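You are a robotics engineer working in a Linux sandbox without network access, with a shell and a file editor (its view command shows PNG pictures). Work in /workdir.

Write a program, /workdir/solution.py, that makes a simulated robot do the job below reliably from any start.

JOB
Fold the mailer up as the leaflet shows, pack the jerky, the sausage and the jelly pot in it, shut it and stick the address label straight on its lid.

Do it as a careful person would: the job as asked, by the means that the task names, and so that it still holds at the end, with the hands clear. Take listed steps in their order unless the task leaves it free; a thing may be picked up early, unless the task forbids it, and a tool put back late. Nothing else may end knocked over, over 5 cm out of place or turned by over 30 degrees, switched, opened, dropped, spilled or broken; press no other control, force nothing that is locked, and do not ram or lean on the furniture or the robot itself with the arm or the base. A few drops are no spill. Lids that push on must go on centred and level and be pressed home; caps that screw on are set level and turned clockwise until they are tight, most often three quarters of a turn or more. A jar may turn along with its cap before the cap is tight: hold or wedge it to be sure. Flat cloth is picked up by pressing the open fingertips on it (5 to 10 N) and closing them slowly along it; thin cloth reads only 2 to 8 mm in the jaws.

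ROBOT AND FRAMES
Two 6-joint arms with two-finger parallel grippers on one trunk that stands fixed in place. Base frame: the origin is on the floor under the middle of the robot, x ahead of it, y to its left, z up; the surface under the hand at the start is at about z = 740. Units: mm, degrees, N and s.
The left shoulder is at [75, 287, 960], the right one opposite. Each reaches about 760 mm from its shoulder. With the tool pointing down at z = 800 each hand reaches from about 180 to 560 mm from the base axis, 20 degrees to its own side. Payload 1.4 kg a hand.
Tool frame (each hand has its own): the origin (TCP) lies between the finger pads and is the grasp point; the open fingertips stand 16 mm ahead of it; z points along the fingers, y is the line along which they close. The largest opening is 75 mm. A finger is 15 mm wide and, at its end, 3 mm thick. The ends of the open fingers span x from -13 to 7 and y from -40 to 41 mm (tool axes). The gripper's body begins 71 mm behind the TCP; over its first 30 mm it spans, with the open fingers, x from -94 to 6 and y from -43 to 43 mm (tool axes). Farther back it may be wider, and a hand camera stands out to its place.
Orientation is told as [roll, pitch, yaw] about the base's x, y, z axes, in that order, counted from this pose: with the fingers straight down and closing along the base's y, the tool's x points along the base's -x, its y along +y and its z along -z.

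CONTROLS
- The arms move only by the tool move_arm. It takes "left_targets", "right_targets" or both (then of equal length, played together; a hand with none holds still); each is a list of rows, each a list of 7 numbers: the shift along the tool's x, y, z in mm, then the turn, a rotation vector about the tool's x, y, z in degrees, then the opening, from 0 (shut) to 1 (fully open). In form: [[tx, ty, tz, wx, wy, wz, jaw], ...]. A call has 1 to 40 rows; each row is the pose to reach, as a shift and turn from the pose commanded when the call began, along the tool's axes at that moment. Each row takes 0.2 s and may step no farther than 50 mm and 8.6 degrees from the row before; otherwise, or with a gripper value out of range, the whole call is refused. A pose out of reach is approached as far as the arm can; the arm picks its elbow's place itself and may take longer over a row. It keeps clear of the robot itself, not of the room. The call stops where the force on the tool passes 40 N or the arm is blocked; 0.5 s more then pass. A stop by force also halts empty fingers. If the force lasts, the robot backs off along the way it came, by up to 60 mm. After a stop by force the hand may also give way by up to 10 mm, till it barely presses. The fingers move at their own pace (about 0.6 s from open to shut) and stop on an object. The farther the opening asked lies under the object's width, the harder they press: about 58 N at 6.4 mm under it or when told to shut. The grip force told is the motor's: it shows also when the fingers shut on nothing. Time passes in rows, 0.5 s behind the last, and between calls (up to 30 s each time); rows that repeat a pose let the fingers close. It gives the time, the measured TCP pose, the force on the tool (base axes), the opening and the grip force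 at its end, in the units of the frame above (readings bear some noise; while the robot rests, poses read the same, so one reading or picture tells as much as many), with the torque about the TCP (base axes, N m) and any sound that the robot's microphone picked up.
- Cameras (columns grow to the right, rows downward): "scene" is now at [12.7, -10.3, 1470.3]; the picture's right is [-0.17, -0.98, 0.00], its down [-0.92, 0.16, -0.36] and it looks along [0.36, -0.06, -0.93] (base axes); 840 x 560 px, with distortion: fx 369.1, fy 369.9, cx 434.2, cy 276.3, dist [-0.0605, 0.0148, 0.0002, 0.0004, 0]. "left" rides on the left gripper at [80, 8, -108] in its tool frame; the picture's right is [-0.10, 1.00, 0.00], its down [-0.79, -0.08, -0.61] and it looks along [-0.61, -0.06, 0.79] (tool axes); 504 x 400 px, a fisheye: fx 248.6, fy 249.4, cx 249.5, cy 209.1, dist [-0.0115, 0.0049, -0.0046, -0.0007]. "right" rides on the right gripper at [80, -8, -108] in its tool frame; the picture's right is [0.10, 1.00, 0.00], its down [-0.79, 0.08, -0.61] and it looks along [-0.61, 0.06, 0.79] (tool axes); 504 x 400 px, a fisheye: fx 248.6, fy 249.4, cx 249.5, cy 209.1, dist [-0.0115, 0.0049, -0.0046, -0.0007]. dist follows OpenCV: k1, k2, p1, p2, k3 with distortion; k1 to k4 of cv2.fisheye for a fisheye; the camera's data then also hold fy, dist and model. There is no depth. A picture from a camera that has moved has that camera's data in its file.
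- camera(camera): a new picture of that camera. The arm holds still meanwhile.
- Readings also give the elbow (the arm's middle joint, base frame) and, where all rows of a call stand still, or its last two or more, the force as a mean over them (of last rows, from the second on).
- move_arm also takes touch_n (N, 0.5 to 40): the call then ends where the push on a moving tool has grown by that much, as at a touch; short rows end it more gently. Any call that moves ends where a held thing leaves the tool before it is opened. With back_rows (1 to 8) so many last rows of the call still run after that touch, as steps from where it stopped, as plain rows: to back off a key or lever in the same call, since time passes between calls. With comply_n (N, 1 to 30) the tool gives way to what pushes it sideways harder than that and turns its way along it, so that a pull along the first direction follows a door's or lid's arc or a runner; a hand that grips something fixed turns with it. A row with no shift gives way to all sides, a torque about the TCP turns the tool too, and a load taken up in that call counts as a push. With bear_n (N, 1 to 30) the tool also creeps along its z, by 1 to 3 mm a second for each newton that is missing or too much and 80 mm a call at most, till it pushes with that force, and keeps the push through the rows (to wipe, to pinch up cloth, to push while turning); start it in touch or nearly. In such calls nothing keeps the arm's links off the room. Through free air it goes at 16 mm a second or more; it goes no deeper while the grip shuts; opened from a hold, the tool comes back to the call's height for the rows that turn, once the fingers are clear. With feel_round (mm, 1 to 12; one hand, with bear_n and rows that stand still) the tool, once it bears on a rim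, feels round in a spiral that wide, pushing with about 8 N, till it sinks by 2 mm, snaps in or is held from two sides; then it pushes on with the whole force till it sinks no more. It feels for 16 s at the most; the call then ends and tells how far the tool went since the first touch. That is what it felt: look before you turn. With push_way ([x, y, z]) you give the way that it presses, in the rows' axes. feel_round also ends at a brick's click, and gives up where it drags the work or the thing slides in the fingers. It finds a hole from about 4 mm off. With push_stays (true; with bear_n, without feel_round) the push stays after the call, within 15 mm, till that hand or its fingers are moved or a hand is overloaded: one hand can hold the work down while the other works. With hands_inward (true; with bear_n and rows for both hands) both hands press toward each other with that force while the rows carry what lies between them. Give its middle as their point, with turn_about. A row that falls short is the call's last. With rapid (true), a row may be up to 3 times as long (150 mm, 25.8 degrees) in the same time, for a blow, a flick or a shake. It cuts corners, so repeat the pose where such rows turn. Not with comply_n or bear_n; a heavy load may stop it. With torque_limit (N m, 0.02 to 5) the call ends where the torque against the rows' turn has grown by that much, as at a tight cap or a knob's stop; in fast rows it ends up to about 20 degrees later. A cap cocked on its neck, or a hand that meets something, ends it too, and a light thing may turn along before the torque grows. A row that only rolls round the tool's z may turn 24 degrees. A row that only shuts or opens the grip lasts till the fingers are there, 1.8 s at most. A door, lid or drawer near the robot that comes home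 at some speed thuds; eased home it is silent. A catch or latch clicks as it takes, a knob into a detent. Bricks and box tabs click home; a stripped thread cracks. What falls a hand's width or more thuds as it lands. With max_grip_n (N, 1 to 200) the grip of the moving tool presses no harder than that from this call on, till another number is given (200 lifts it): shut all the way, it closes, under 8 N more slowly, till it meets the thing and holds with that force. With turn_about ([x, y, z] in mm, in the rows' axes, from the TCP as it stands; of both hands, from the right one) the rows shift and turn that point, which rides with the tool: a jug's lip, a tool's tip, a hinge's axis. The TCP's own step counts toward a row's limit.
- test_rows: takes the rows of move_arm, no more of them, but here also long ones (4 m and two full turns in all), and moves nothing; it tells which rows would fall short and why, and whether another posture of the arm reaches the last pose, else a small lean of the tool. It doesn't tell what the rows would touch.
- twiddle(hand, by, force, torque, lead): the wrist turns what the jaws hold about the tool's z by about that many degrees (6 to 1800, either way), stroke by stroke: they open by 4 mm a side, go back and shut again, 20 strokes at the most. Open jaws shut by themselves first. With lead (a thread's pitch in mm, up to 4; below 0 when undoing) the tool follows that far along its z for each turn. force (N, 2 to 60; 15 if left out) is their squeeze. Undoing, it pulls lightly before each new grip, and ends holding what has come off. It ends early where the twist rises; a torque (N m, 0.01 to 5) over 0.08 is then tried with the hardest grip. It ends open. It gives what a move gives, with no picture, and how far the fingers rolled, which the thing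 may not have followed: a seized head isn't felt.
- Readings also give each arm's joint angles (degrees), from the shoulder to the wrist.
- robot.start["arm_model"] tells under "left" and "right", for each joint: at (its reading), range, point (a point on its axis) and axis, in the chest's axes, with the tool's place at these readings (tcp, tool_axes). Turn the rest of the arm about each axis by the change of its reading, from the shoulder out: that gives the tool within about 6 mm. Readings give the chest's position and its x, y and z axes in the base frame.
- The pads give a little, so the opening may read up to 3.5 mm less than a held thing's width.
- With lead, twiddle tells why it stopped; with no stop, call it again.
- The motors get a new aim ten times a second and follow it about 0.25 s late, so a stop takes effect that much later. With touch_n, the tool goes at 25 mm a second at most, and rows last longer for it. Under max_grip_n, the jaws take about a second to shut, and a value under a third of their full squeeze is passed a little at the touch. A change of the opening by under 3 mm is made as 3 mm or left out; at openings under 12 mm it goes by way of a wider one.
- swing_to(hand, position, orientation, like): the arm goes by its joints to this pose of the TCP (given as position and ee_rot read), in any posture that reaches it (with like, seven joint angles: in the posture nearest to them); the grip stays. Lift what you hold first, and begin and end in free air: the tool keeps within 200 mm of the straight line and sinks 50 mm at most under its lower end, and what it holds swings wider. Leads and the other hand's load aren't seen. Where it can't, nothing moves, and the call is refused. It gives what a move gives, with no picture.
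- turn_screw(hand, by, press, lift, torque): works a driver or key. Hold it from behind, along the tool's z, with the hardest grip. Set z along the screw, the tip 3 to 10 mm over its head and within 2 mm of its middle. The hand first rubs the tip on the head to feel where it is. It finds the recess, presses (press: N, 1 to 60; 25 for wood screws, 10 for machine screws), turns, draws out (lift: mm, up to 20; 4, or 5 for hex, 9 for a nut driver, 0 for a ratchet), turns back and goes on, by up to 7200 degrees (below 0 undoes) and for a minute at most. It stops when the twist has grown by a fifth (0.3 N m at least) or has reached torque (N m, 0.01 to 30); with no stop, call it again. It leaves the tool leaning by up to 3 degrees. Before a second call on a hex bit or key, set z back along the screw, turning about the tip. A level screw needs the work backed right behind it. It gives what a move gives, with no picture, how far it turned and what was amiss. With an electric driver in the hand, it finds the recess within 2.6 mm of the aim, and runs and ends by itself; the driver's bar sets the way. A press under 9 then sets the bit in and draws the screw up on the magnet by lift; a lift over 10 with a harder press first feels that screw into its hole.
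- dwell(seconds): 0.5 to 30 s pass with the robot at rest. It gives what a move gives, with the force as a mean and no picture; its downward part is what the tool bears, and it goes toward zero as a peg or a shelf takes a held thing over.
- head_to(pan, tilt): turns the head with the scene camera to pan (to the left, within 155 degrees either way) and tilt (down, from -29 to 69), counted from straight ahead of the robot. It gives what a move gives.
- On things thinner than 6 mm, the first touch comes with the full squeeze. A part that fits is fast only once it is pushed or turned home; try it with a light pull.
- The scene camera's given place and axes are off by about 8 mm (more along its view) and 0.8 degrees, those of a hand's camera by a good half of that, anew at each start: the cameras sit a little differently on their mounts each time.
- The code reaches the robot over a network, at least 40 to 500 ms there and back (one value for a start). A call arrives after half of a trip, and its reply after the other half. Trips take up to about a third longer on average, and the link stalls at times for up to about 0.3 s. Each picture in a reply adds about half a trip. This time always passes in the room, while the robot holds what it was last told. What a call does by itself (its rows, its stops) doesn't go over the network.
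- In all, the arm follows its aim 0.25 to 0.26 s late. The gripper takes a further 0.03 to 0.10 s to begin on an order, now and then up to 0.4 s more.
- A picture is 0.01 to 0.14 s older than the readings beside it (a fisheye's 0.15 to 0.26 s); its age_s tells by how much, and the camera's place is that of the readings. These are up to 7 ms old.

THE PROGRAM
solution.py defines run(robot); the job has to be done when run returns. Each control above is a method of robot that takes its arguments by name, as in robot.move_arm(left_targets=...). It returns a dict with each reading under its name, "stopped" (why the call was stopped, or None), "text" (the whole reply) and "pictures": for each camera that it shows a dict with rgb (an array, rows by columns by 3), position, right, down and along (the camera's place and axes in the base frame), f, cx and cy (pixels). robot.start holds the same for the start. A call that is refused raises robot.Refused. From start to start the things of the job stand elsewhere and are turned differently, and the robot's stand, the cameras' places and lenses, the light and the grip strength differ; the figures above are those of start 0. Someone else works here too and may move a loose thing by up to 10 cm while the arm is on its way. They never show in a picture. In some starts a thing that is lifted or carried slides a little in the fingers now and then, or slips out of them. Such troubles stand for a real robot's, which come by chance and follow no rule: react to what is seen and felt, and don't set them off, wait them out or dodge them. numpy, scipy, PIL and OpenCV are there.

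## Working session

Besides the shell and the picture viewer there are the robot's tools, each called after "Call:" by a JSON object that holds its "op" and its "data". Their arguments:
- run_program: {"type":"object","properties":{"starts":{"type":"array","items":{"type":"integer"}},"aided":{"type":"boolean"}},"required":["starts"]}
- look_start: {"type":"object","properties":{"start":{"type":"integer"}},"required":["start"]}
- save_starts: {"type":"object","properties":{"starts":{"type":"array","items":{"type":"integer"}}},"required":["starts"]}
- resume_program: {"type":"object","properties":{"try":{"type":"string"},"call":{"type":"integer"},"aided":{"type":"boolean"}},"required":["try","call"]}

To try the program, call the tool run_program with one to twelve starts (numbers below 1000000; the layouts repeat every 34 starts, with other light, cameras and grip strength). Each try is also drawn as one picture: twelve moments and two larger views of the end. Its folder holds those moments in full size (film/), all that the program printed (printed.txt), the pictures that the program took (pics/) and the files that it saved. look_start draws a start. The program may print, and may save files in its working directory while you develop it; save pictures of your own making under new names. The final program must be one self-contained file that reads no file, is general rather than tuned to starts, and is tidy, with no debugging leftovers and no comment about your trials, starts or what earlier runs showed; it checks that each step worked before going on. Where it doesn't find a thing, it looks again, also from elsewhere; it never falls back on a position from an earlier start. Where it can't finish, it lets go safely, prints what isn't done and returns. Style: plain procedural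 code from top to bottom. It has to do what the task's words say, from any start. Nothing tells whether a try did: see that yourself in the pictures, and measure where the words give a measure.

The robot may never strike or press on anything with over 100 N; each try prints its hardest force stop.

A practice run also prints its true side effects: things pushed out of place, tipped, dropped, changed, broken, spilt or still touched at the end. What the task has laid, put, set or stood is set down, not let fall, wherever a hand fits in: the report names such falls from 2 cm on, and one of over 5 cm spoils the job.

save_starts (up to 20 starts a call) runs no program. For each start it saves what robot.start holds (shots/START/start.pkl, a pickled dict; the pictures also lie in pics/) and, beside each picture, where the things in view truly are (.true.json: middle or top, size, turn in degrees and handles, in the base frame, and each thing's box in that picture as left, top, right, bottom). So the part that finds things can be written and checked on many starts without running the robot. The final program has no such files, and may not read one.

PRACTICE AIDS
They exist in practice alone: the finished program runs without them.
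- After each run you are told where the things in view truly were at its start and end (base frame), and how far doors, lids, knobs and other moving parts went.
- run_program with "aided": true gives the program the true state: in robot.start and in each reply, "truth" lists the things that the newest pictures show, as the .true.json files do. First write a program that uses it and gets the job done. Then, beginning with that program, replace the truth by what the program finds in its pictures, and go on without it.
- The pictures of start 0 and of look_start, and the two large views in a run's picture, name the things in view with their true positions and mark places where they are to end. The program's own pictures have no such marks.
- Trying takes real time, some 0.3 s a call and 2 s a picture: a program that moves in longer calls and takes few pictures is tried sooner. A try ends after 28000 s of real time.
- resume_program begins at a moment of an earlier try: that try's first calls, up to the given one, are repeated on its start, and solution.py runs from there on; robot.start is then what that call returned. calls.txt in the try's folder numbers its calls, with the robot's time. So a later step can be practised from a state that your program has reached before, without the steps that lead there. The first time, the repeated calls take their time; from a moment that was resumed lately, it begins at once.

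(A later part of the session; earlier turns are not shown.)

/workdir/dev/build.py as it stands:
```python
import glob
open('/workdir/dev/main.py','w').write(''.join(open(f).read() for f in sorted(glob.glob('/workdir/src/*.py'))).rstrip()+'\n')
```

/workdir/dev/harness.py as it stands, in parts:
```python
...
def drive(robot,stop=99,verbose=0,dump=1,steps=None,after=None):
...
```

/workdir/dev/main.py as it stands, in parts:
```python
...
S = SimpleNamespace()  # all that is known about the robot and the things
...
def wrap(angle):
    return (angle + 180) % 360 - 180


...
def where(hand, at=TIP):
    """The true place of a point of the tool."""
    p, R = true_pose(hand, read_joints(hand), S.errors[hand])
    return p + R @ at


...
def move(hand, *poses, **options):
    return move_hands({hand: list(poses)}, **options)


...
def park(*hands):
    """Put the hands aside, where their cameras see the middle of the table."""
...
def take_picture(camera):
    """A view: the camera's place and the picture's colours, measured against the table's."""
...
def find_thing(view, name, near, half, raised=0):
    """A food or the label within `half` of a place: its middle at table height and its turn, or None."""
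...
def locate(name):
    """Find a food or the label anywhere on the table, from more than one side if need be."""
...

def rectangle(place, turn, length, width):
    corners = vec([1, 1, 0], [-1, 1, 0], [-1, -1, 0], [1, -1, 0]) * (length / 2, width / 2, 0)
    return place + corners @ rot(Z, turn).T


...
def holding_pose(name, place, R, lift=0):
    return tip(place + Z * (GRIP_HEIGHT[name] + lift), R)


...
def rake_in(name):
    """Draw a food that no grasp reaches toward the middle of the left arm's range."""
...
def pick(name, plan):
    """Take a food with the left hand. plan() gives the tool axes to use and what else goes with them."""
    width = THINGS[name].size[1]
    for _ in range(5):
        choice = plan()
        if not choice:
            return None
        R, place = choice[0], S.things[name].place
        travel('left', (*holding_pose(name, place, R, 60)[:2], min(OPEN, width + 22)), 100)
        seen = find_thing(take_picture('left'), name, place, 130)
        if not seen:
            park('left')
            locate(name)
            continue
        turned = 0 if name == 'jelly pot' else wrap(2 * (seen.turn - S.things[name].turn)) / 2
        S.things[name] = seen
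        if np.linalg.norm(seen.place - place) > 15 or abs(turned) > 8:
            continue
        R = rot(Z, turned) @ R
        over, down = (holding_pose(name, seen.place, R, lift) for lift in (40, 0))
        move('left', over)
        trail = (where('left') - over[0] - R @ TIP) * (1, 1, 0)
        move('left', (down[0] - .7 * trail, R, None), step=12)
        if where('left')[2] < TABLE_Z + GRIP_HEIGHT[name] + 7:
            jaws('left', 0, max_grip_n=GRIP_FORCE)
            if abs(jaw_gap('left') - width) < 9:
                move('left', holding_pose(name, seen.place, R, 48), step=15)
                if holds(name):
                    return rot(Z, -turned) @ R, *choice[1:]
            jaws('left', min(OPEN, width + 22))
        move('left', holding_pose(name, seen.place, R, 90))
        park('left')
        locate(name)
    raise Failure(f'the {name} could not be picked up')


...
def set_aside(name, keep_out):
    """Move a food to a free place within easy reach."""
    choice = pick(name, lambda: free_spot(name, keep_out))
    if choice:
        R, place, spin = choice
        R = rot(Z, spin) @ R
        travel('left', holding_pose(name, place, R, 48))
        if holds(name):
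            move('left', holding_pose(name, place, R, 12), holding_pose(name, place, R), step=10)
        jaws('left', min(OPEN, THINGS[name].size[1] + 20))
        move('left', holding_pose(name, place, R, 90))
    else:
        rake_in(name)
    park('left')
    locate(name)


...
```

View /workdir/dev/a.png

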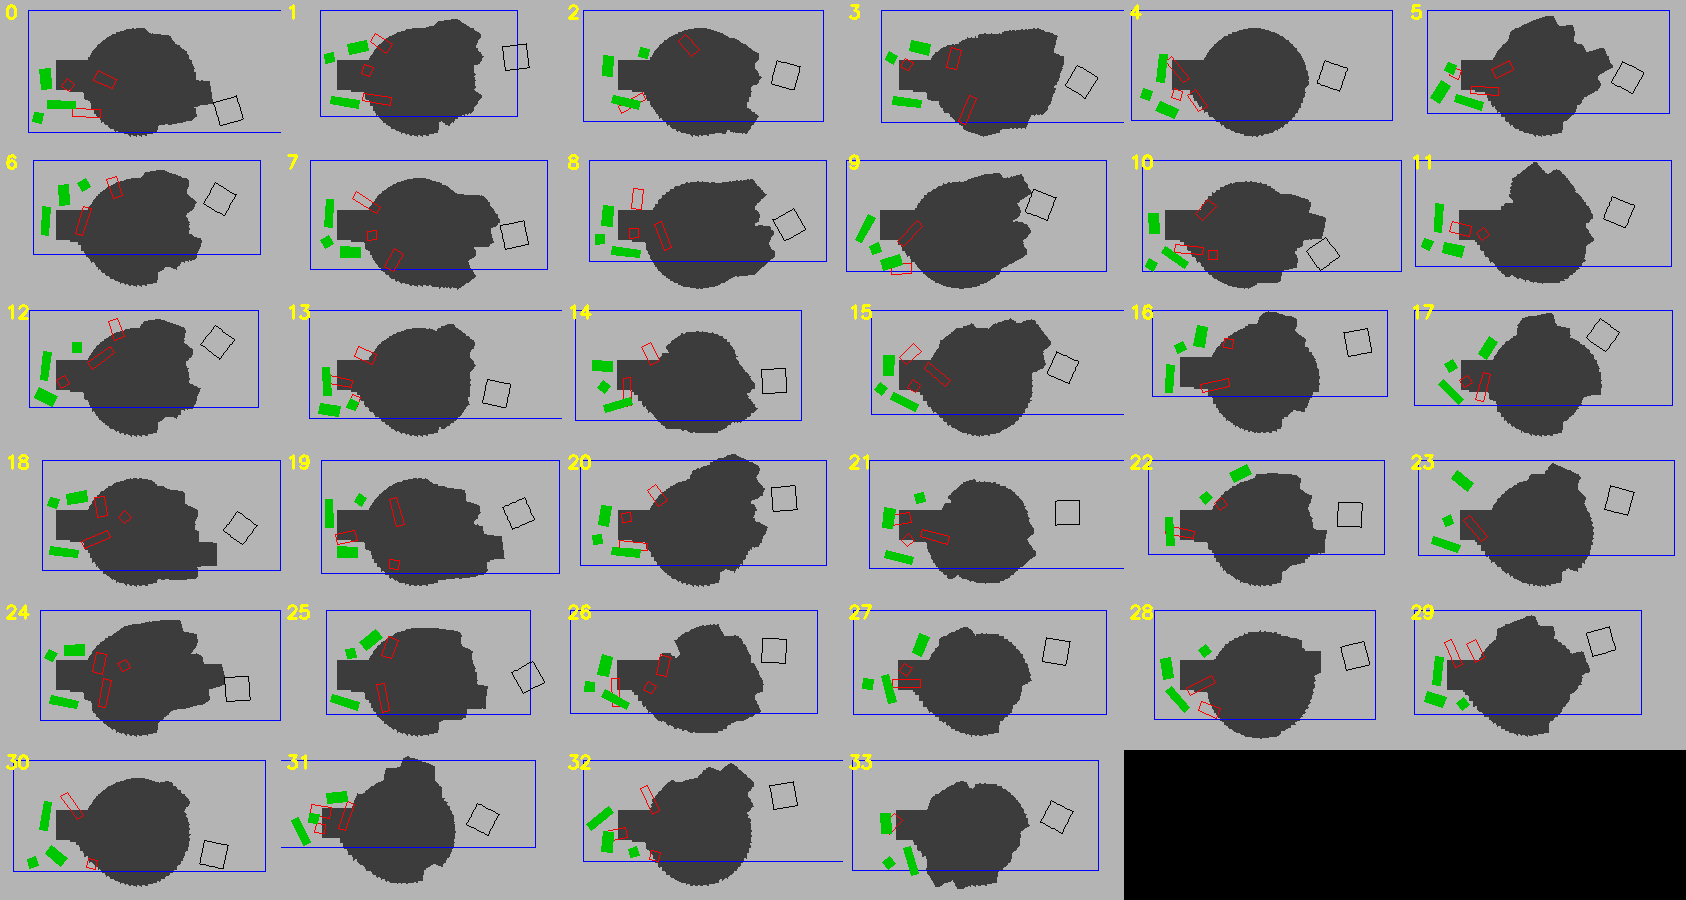

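```bash
cd /workdir; python - <<'E'
s=open('src/3_room.py').read()
s=s.replace("""        move('left', holding_pose(name, place, R, 90))
    else:
        rake_in(name)
    park('left')
    locate(name)
""","""        move('left', holding_pose(name, place, R, 90))
        S.things[name].place = place
    else:
        rake_in(name)
    locate_nearby(name)
""")
s=s.replace("""        seen = find_thing(take_picture('left'), name, place, 130)
        if not seen:
            park('left')
            locate(name)
            continue
        turned = 0 if name == 'jelly pot' else wrap(2 * (seen.turn - S.things[name].turn)) / 2
        S.things[name] = seen
        if np.linalg.norm(seen.place - place) > 15 or abs(turned) > 8:
            continue
""","""        seen = locate_nearby(name)
        turned = 0 if name == 'jelly pot' else wrap(2 * (seen.turn - turn)) / 2
        if np.linalg.norm(seen.place - place) > 15 or abs(turned) > 8 or np.linalg.norm(where('left') - place) > 100:
            continue
""")
s=s.replace("R, place = choice[0], S.things[name].place","R, place, turn = choice[0], S.things[name].place, S.things[name].turn")
s=s.replace("""        move('left', holding_pose(name, seen.place, R, 90))
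        park('left')
        locate(name)
""","""        move('left', holding_pose(name, seen.place, R, 90))
        locate_nearby(name)
""")
s=s.replace('''def rectangle(''','''def locate_nearby(name):
    """Find a food with the left hand's camera near where it was, or else anywhere."""
    found = find_thing(take_picture('left'), name, S.things[name].place, 130)
    if not found or found.score < .5:
        park('left')
        return locate(name)
    S.things[name] = found
    return found


def rectangle(''',1)
open('src/3_room.py','w').write(s)
E
python dev/build.py; cat > solution.py <<'E'
import sys; sys.path.insert(0,'/workdir/dev')
from harness import *
def run(robot): drive(robot)
E
```

```text
(no output)
```

Call:
{"op": "run_program", "data": {"starts": [22], "aided": true}}

```text
start 22: the program ran to its end; ended at 257 s after 144 calls; force stops 0; side effects: none; picture: runs/076_start22/film.png
truly, at the start (base frame, mm): mailer middle [369.0, -66.0, 741.0], turned -97.0 degrees; jerky middle [688.0, 123.0, 750.0], turned 118.0 degrees; mailer inside top [373.0, -67.0, 743.0], turned -97.0 degrees; sausage middle [394.0, 423.0, 758.0], turned -101.0 degrees; jelly pot middle [535.0, 221.0, 759.0], turned 132.0 degrees; address label middle [440.0, -423.0, 815.0], turned -92.0 degrees; mailer front wall middle [274.0, -55.0, 741.0], turned to 0.0 degrees (shut 90.0, open 0.0); mailer right front ear middle [260.0, -180.0, 741.0], turned to -0.0 degrees (shut 90.0, open 0.0); mailer right outer wall middle [353.0, -201.0, 741.0], turned to 0.0 degrees (shut 90.0, open 0.0); mailer right wall top middle [349.0, -239.0, 741.0], turned to 0.0 degrees (shut 90.0, open 0.0); mailer back wall middle [464.0, -78.0, 741.0], turned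 to -0.0 degrees (shut 90.0, open 0.0); mailer left front ear middle [290.0, 69.0, 741.0], turned to -0.0 degrees (shut 90.0, open 0.0); mailer right back ear middle [448.0, -202.0, 741.0], turned to 0.0 degrees (shut 90.0, open 0.0); mailer left outer wall middle [385.0, 68.0, 741.0], turned to 0.0 degrees (shut 90.0, open 0.0); mailer left inner wall middle [394.0, 143.0, 741.0], turned to 0.0 degrees (shut 90.0, open 0.0); mailer right inner wall middle [344.0, -276.0, 741.0], turned to 0.0 degrees (shut 90.0, open 0.0)
truly, at the end (base frame, mm): mailer middle [349.0, -23.0, 741.0], turned -97.0 degrees; jerky middle [688.0, 123.0, 750.0], turned 118.0 degrees; mailer inside top [353.0, -24.0, 743.0], turned -97.0 degrees; sausage middle [397.0, 471.0, 758.0], turned -176.0 degrees; jelly pot middle [551.0, 301.0, 759.0], turned 132.0 degrees; address label middle [440.0, -423.0, 815.0], turned -92.0 degrees; label feeder middle [481.0, -424.0, 777.0], turned -92.0 degrees; mailer right inner wall middle [322.0, -232.0, 742.0], turned to -0.0 degrees (shut 90.0, open 0.0); mailer right wall top middle [327.0, -195.0, 742.0], turned to 0.0 degrees (shut 90.0, open 0.0); mailer left inner wall middle [375.0, 186.0, 742.0], turned to -0.0 degrees (shut 90.0, open 0.0); mailer right outer wall middle [332.0, -158.0, 742.0], turned to 0.0 degrees (shut 90.0, open 0.0); mailer left wall top middle [370.0, 149.0, 742.0], turned to 0.0 degrees (shut 90.0, open 0.0); mailer right back ear middle [427.0, -159.0, 742.0], turned to 0.0 degrees (shut 90.0, open 0.0); mailer right front ear middle [239.0, -136.0, 742.0], turned to 0.0 degrees (shut 90.0, open 0.0); mailer left outer wall middle [366.0, 111.0, 742.0], turned to 0.0 degrees (shut 90.0, open 0.0); mailer left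 front ear middle [270.0, 112.0, 742.0], turned to 0.0 degrees (shut 90.0, open 0.0)
truly, parts that move: mailer front wall turns from 90 (shut) to 0 (open) degrees: 0 at the start, 0 to 0 on the way, 0 at the end; mailer right front ear turns from 90 (shut) to 0 (open) degrees: -0 at the start, -0 to -0 on the way, 0 at the end; mailer right outer wall turns from 90 (shut) to 0 (open) degrees: 0 at the start, 0 to 0 on the way, 0 at the end; mailer right wall top turns from 90 (shut) to 0 (open) degrees: 0 at the start, 0 to 0 on the way, 0 at the end; mailer back wall turns from 90 (shut) to 0 (open) degrees: -0 at the start, -0 to -0 on the way, 0 at the end; mailer left front ear turns from 90 (shut) to 0 (open) degrees: -0 at the start, -0 to -0 on the way, 0 at the end; mailer right back ear turns from 90 (shut) to 0 (open) degrees: 0 at the start, 0 to 0 on the way, 0 at the end; mailer left outer wall turns from 90 (shut) to 0 (open) degrees: 0 at the start, 0 to 0 on the way, 0 at the end
0@0 1@51 2@85 FAILURE the blank could not be laid out real 250s
```

```bash
cd /workdir; cat > dev/log.sh <<'E'
#!/bin/bash
d=$(ls -d /workdir/runs/${1}* | sort | tail -1); echo $d; cat $d/log.txt
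E
chmod +x dev/log.sh; dev/log.sh
```

```text
/workdir/runs/076_start22
== 0 finding the blank call 0 t0 real 0
  1 calibrate:768 M369,-66,0 y-97 t0 sausa394,423,18 y-101 t0 jerky688,123,10 y118 t0 jelly535,221,19 y132 t0 addre440,-423,75 y-92 t0 
  4 calibrate:770 label481,-424,37 y-92 t0 
  51 LOOK calibrate:783 d0.000 0.1s err 4.1,2.9,0.2 
== 1 making room call 51 t84 real 70
  52 find label scene None
  53 find label right 0.89 err [7. 2.] 0
  54 find sausage scene 0.67 err [ 2. 13.] -0
  55 find jerky scene 0.54 err [0. 8.] 0
  56 find jerky left 0.41 err [-9. 17.] 0
  58 find jerky left None
  60 find jerky left 0.53 err [-5.  9.] 0
  62 find jerky left None
  63 find jelly pot scene 0.94 err [-1.  6.] 0
  65 find sausage left 0.76 err [2. 6.] 0
  69 pick:912 sausa392,421,58 y-101 t1 l[-489 -33  50]g36
  70 set_aside:954 sausa395,470,63 y-176 t1 l[-538 -35  55]g36
  71 set_aside:956 sausa397,471,18 y-176 t0 l[-539 -33  10]g36
  74 find sausage left 0.73 err [0. 5.] -0
  76 find jelly pot left 0.96 err [3. 9.] 0
  80 pick:912 jelly531,222,57 y132 t1 l[-308 130  55]g45
  81 set_aside:954 jelly549,302,63 y132 t1 l[-391 138  59]g45
  82 set_aside:956 jelly551,301,19 y132 t0 l[-388 140  15]g45
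  85 find jelly pot left 0.96 err [2. 9.] 0
== 2 laying out the blank call 85 t134 real 121
  88 LOOK drag_blank:1047 d0.001 0.1s err 5.1,3.1,0.6 
  90 drag_blank:1051 M348,-23,0 y-97 t0 l[-103 -17  5]g75
  95 LOOK drag_blank:1058 d0.149 0.7s err 67.3,-66.2,116.4 
  98 LOOK drag_blank:1047 d0.023 0.7s err 6.2,1.7,179.4 
  102 LOOK drag_blank:1058 d0.179 0.7s err 50.8,22.1,-125.9 
  105 LOOK drag_blank:1047 d0.123 0.7s err 34.2,16.7,-120.7 
  109 LOOK drag_blank:1058 d0.140 0.7s err 69.8,51.3,-108.5 
  112 LOOK drag_blank:1047 d0.138 0.7s err 46.4,19.6,-124.6 
  116 LOOK drag_blank:1058 d0.139 0.7s err 70.2,50.3,-108.1 
  119 LOOK drag_blank:1047 d0.136 0.6s err 46.0,18.9,-124.2 
  123 LOOK drag_blank:1058 d0.141 0.7s err 69.7,48.8,-107.8 
  126 LOOK drag_blank:1047 d0.135 0.6s err 44.5,18.1,-123.8 
  130 LOOK drag_blank:1058 d0.142 0.7s err 70.0,49.2,-107.9 
  133 LOOK drag_blank:1047 d0.137 0.7s err 45.9,18.4,-124.1 
  137 LOOK drag_blank:1058 d0.143 0.8s err 69.5,47.8,-107.8 
  140 LOOK drag_blank:1047 d0.136 0.7s err 45.9,18.3,-124.1 
  144 LOOK drag_blank:1058 d0.142 0.7s err 69.8,48.8,-107.8 
FAILURE the blank could not be laid out
```

```bash
cd /workdir && ls -la . src dev && wc -l src/*.py dev/*.py
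```

```text
.:
total 44
drwxr-xr-x  8 agent agent 4096 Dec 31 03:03 .
drwxr-xr-x 22 root  root  4096 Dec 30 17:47 ..
drwxr-xr-x  5 agent agent 4096 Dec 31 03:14 dev
drwxr-xr-x  2 agent agent 4096 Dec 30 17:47 pics
drwxr-xr-x 78 agent agent 4096 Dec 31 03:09 runs
drwxr-xr-x 36 agent agent 4096 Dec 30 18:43 shots
-rw-r--r--  1 agent agent   97 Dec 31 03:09 solution.py
drwxr-xr-x  2 agent agent 4096 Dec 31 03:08 src
drwxr-xr-x  3 agent agent 4096 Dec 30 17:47 start0

dev:
total 94012
drwxr-xr-x 5 agent agent     4096 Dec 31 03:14 .
drwxr-xr-x 8 agent agent     4096 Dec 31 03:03 ..
drwxr-xr-x 2 agent agent     4096 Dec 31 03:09 __pycache__
-rw-r--r-- 1 agent agent   105801 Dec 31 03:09 a.png
-rw-r--r-- 1 agent agent    17722 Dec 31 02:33 act.py
-rw-r--r-- 1 agent agent  1756096 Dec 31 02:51 avg.png
-rw-r--r-- 1 agent agent  2253987 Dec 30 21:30 b.png
-rw-r--r-- 1 agent agent      138 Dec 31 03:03 build.py
-rw-r--r-- 1 agent agent 26883420 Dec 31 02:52 cal17.pkl
-rw-r--r-- 1 agent agent 26774210 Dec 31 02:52 cal22.pkl
-rw-r--r-- 1 agent agent 26808260 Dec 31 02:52 cal4.pkl
drwxr-xr-x 2 agent agent    36864 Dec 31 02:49 ck
drwxr-xr-x 2 agent agent     4096 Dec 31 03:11 ck2
-rw-r--r-- 1 agent agent     3750 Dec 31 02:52 flat.py
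-rw-r--r-- 1 agent agent      770 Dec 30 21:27 geo.py
-rw-r--r-- 1 agent agent     5796 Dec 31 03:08 harness.py
-rw-r--r-- 1 agent agent      910 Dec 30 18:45 kin.py
-rw-r--r-- 1 agent agent     1268 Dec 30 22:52 lay.py
-rw-r--r-- 1 agent agent    10800 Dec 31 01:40 lib.py
-rwxr-xr-x 1 agent agent       85 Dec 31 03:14 log.sh
-rw-r--r-- 1 agent agent  4107268 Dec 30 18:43 m0.png
-rw-r--r-- 1 agent agent  4000797 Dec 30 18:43 m12.png
-rw-r--r-- 1 agent agent  3331232 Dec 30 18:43 m24.png
-rw-r--r-- 1 agent agent    48328 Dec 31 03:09 main.py
-rw-r--r-- 1 agent agent      549 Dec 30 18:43 mont.py
-rw-r--r-- 1 agent agent     1930 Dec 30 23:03 peel.py
-rw-r--r-- 1 agent agent      482 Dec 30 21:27 rect.py
-rw-r--r-- 1 agent agent      854 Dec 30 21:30 t1.py
-rw-r--r-- 1 agent agent     1713 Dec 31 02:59 t10.py
-rw-r--r-- 1 agent agent     1451 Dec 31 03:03 t11.py
-rw-r--r-- 1 agent agent     2055 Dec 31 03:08 t12.py
-rw-r--r-- 1 agent agent      589 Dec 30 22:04 t2.py
-rw-r--r-- 1 agent agent      487 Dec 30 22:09 t3.py
-rw-r--r-- 1 agent agent      261 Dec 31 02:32 t4.py
-rw-r--r-- 1 agent agent     1200 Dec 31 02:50 t5.py
-rw-r--r-- 1 agent agent      696 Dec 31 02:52 t6.py
-rw-r--r-- 1 agent agent     2270 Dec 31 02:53 t7.py
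-rw-r--r-- 1 agent agent     3343 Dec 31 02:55 t8.py
-rw-r--r-- 1 agent agent     1025 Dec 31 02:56 t9.py
-rwxr-xr-x 1 agent agent     1525 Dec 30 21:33 v.py

src:
total 64
drwxr-xr-x 2 agent agent  4096 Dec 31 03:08 .
drwxr-xr-x 8 agent agent  4096 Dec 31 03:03 ..
-rw-r--r-- 1 agent agent 11976 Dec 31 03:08 1_core.py
-rw-r--r-- 1 agent agent 23104 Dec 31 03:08 2_vision.py
-rw-r--r-- 1 agent agent 12748 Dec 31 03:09 3_room.py
-rw-r--r-- 1 agent agent   500 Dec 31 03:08 9_run.py
   309 src/1_core.py
   480 src/2_vision.py
   285 src/3_room.py
    14 src/9_run.py
   261 dev/act.py
     2 dev/build.py
    58 dev/flat.py
    16 dev/geo.py
    83 dev/harness.py
    20 dev/kin.py
    21 dev/lay.py
   184 dev/lib.py
  1088 dev/main.py
    10 dev/mont.py
    30 dev/peel.py
    11 dev/rect.py
    17 dev/t1.py
    26 dev/t10.py
    23 dev/t11.py
    33 dev/t12.py
    13 dev/t2.py
     9 dev/t3.py
     4 dev/t4.py
    19 dev/t5.py
    11 dev/t6.py
    33 dev/t7.py
    57 dev/t8.py
    17 dev/t9.py
    19 dev/v.py
  3153 total
```

```bash
cd /workdir && cat src/1_core.py
```

```text
"""Fold a mailer from its flat blank, pack three foods in it, shut it and label it.

The arms and cameras are first calibrated on the flat blank. From then on a jointed model of the
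card is fitted to the pictures before and after each step. Units: mm, degrees, N.
A pose is (TCP position, tool axes as columns, jaw gap), where None keeps what is commanded.
Mailer axes: origin on the table under the middle of the floor, x to its right, y to its lid.
"""
from types import SimpleNamespace

import cv2
import numpy as np
from scipy.ndimage import map_coordinates
from scipy.spatial.transform import Rotation

S = SimpleNamespace()  # all that is known about the robot and the things
X, Y, Z = np.eye(3)
TABLE_Z = 740.0
SIDE = {'left': 1, 'right': -1}
OTHER = {'left': 'right', 'right': 'left'}


class Failure(Exception):
    """A step cannot be done."""


# ---------------------------------------------------------------- geometry

def vec(*values):
    return np.array(values, float)


def unit(v):
    return v / np.linalg.norm(v, axis=-1, keepdims=True)


def cos_sin(angle):
    return np.cos(np.radians(angle)), np.sin(np.radians(angle))


def wrap(angle):
    return (angle + 180) % 360 - 180


def rot(axis, angle):
    x, y, z = axis
    c, s = cos_sin(angle)
    k = np.array([[0, -z, y], [z, 0, -x], [-y, x, 0]])
    return np.eye(3) + s * k + (1 - c) * k @ k


def from_turn(turn):
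    return Rotation.from_rotvec(turn, degrees=True).as_matrix()


def to_turn(R):
    return Rotation.from_matrix(R).as_rotvec(degrees=True)


def frame(z, x):
    """Tool axes with the fingers along z and the camera's side toward x."""
    z = unit(z)
    x = unit(x - z * (x @ z))
    return np.column_stack([x, np.cross(z, x), z])


def tilted(way, tilt, camera_side):
    """Tool axes that point down, with the fingertips leading toward `way` by `tilt`."""
    c, s = cos_sin(tilt)
    return frame(way * s - Z * c, camera_side)


def tip(point, R, gap=None, x=0, y=0):
    """The pose that puts the spot (x, y) of the fingertips' plane at `point`."""
    return point - R @ vec(x, y, TIP[2]), R, gap


# ---------------------------------------------------------------- arms

DOWN = np.diag([-1.0, 1, -1])
TIP = vec(0, 0, 16)
OPEN = 75
LIMITS = vec([-148, 173], [-88, 118], [14, 175], [-88, 88], [2, 178], [-118, 118])
STIFFNESS = vec(80, 80, 80, 10, 10, 10)  # N m / rad
SAG = vec(0, 1.8, 0, 3.5, 4.5, 4.5)  # unread bend of each joint per metre of the hand's lever
HAND_BALLS = vec([90, 0, -118, 26], [-44, 0, -115, 32], [-44, 0, -170, 34], [-80, 0, -80, 18],
                 [-25, 45, -82, 16], [-25, -45, -82, 16])  # x, y, z and radius in the tool's frame
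# An arm's errors: six joint offsets, a shift of the whole arm, shift and turn of its camera.
ARM_SPREAD = vec(1, 1, 1, 3, 3, 3, 15, 6, 5, 5, 5, 5, .5, .5, .5)


def shoulder(hand):
    return vec(60, 300 * SIDE[hand], 960)


def forward(hand, q):
    """TCP position, tool axes and Jacobian (per radian, in metres) at these joint angles."""
    s = SIDE[hand]
    links = ((-s * Z, q[0], (20, 0, 0)), (Y, q[1], (0, 0, 264)), (Y, q[2] - 90, (245, 0, 60)),
             (Y, q[3] - 90, (0, 0, -74)), (s * X, q[4] - 90, (0, 0, 0)), (s * Z, q[5], (-44, 0, -166.3)))
    p, R, points, axes = shoulder(hand), np.eye(3), [], []
    for axis, angle, link in links:
        points.append(p)
        axes.append(R @ axis)
        R = R @ rot(axis, angle)
        p = p + R @ link
    return p, R @ DOWN, np.hstack([np.cross(axes, p - points) / 1000, axes]).T


def inverse(hand, p, R):
    """Joint angles for a pose. Beyond reach the elbow comes out stretched, outside its limits."""
    s = SIDE[hand]
    d = p - R @ vec(44, 0, 166.3) - shoulder(hand)
    bearing = np.degrees(np.arctan2(d[1], d[0]))
    m = rot(Z, -bearing) @ R @ DOWN
    pitch, roll = np.degrees(np.arctan2([m[0, 2], m[1, 0]], [m[2, 2], m[1, 1]]))
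    swing = np.degrees(np.arcsin(np.clip(-m[1, 2], -1, 1)))
    wrist = vec(np.hypot(d[0], d[1]) - 20, 0, d[2]) + rot(Y, pitch) @ vec(0, 0, 74)
    upper, fore = 264, np.hypot(245, 60)
    bend = np.arccos(np.clip((wrist @ wrist - upper ** 2 - fore ** 2) / (2 * upper * fore), -1, 1))
    lift = np.degrees(np.arctan2(wrist[0], wrist[2]) - np.arctan2(fore * np.sin(bend), upper + fore * np.cos(bend)))
    elbow = np.degrees(bend + np.arctan2(60, 245))
    return vec(-s * bearing, lift, elbow, wrap(pitch - lift - elbow + 180), 90 + s * swing, s * roll)


def torques(R, jacobian, force, at):
    return jacobian.T @ np.r_[force, np.cross(R @ at / 1000, force)]


def joint_error(hand, q, errors):
    _, R, jacobian = forward(hand, q)
    return errors[:6] + SAG * torques(R, jacobian, -Z, vec(-20, 0, -90))


def true_pose(hand, q, errors):
    """Where the tool truly is when its motors read q."""
    p, R, _ = forward(hand, q + joint_error(hand, q, errors))
    return p + errors[6:9], R


def true_joints(hand, pose):
    return inverse(hand, pose[0] - S.errors[hand][6:9], pose[1])


def motor_joints(hand, pose):
    q = true_joints(hand, pose)
    return q - joint_error(hand, q, S.errors[hand])


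def margin(hand, pose):
    """How far the nearest joint stays from its limit; below zero the pose is out of reach."""
    q = true_joints(hand, pose)
    q = np.array([q, q - S.errors[hand][:6]])
    return min((q - LIMITS[:, 0]).min(), (LIMITS[:, 1] - q).min())


def ease(hand, pose):
    """The lesser of the joints' margin and the hand's room from the shelf that carries the arms."""
    x, y, z = (pose[0] + HAND_BALLS[:, :3] @ pose[1].T).T
    outside = np.linalg.norm(np.clip([x - 160, np.abs(y) - 410, np.abs(z - 867) - 27], 0, None), axis=0)
    return min(margin(hand, pose), (outside - HAND_BALLS[:, 3]).min() - 15)


def read_pose(hand):
    turn = Rotation.from_euler('xyz', S.reply[hand + '_ee_rot'], degrees=True)
    return vec(*S.reply[hand + '_position']), turn.as_matrix() @ DOWN


def read_joints(hand):
    return inverse(hand, *read_pose(hand))


def jaw_gap(hand):
    return S.reply[hand + '_finger_gap']


def where(hand, at=TIP):
    """The true place of a point of the tool."""
    p, R = true_pose(hand, read_joints(hand), S.errors[hand])
    return p + R @ at


def commanded(hand):
    p, R, gap = S.command[hand]
    return *true_pose(hand, inverse(hand, p, R), S.errors[hand]), gap


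def lean(hand, pose, force, at=TIP):
    """The pose to command so that the soft arm stands at `pose` and pushes with `force`."""
    q = true_joints(hand, pose)
    _, R, jacobian = forward(hand, q)
    p, R, _ = forward(hand, q + np.degrees(torques(R, jacobian, force, at) / STIFFNESS))
    return p + S.errors[hand][6:9], R, pose[2]


def felt(hand, at=TIP):
    """The force that the tool exerts, from how far the joints trail their command."""
    q = read_joints(hand)
    _, R, jacobian = forward(hand, q)
    weight = 1 / vec(.7, 1, 1, .1, .1, .1)
    per_newton = np.column_stack([torques(R, jacobian, axis, at) for axis in (X, Y, Z)])
    load = STIFFNESS * np.radians(inverse(hand, *S.command[hand][:2]) - q)
    return np.linalg.lstsq(per_newton * weight[:, None], load * weight, rcond=None)[0]


def call(control, **arguments):
    try:
        reply = getattr(S.robot, control)(**arguments)
    except S.robot.Refused as refusal:
        raise Failure(f'{control} was refused: {refusal}') from refusal
    if 'left_position' in reply:
        S.reply = {key: value for key, value in reply.items() if key != 'pictures'}
    S.clicks += str(reply.get('heard')).count('click')
    return reply


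def dwell(seconds):
    call('dwell', seconds=seconds)


def cut_into_rows(paths, step, turn):
    """Rows for the hands' paths, played together, each with the number of its way point."""
    now, rows = {hand: commanded(hand) for hand in paths}, []
    for number, goals in enumerate(zip(*paths.values())):
        goal = {hand: [old if new is None else new for old, new in zip(now[hand], pose)]
                for hand, pose in zip(paths, goals)}
        shift = {hand: goal[hand][0] - now[hand][0] for hand in paths}
        twist = {hand: to_turn(now[hand][1].T @ goal[hand][1]) for hand in paths}
        count = int(max(max(np.linalg.norm(shift[hand]) / step, np.linalg.norm(twist[hand]) / turn)
                        for hand in paths)) + 1
        for share in np.arange(1, count + 1) / count:
            row = {}
            for hand, (p, R, gap) in now.items():
                pose = p + shift[hand] * share, R @ from_turn(twist[hand] * share)
                row[hand] = (*forward(hand, motor_joints(hand, pose))[:2], gap + (goal[hand][2] - gap) * share)
            rows.append((number, row))
        now = goal
    return rows


def send(rows, options):
    """One move_arm call; tells why it ended early, or None."""
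    targets = {}
    for hand in rows[0]:
        p0, R0, _ = S.command[hand]
        targets[hand + '_targets'] = [[*(R0.T @ (p - p0)).tolist(), *to_turn(R0.T @ R).tolist(),
                                       float(np.clip(gap / OPEN, 0, 1))] for p, R, gap in (row[hand] for row in rows)]
    reply = call('move_arm', **targets, **options)
    S.command.update(rows[-1])
    short = any('out of reach' in key for key in reply)
    for hand in SIDE if reply['stopped'] else rows[0] if short else ():
        S.command[hand] = (*read_pose(hand), S.command[hand][2])
        S.adrift.add(hand)
    return reply['stopped'] or ('out of reach' if short else None)


def move_hands(paths, step=30, turn=8, **options):
    """Take one or both hands through their way points; tells why they stopped early, or None."""
    resting = {hand: [commanded(hand)] for hand in SIDE if hand not in paths}
    for _ in range(3):
        rows, stop = cut_into_rows(paths, step, turn), None
        while rows and not stop:
            batch, rows = rows[:40], rows[40:]
            stop = send([row for _, row in batch], options)
        if stop and resting:  # a stop also takes the push off a hand that holds the card down
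            send([row for _, row in cut_into_rows(resting, 10, turn)], {})
        if not stop or 'left the tool' not in stop:
            break
        # Card that slides between the jaws is reported as a lost load: go on from that row.
        reached = min(batch, key=lambda item: sum(
            np.linalg.norm(p - S.command[hand][0]) + abs(gap - jaw_gap(hand)) for hand, (p, _, gap) in item[1].items()))
        paths = {hand: path[reached[0]:] for hand, path in paths.items()}
    return stop


def move(hand, *poses, **options):
    return move_hands({hand: list(poses)}, **options)


def jaws(hand, gap, **options):
    move(hand, (None, None, gap), **options)


def travel(hand, goal, height=0):
    """A long move, by the joints, with the fingertips no lower than at either end or than `height`."""
    start = commanded(hand)
    height = max(TABLE_Z + height, min((p + R @ TIP)[2] for p, R, _ in (start, goal)))
    q0, q1 = true_joints(hand, start), true_joints(hand, goal)
    path = []
    for q in np.linspace(q0, q1, int(np.abs(q1 - q0).max() / 6) + 2):
        p, R, _ = forward(hand, q)
        p = p + S.errors[hand][6:9]
        path.append((p + Z * max(0, height - (p + R @ TIP)[2]), R, None))
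    stop = move(hand, *path, goal, step=45)
    if stop and np.linalg.norm(where(hand) - goal[0] - goal[1] @ TIP) > 25:
        raise Failure(f'the {hand} hand could not get there: {stop}')


def park(*hands):
    """Put the hands aside, where their cameras see the middle of the table."""
    for hand in hands:
        travel(hand, tip(vec(330, 380 * SIDE[hand], 950), frame(-Z, vec(-.2, SIDE[hand], 0))))
        if hand in S.adrift:  # after a stop the command is known only roughly: name it outright
            p, R, _ = S.command[hand]
            call('swing_to', hand=hand, position=p.tolist(),
                 orientation=Rotation.from_matrix(R @ DOWN).as_euler('xyz', degrees=True).tolist(),
                 like=np.insert(inverse(hand, p, R), 2, 0).tolist())
            S.adrift.discard(hand)
```

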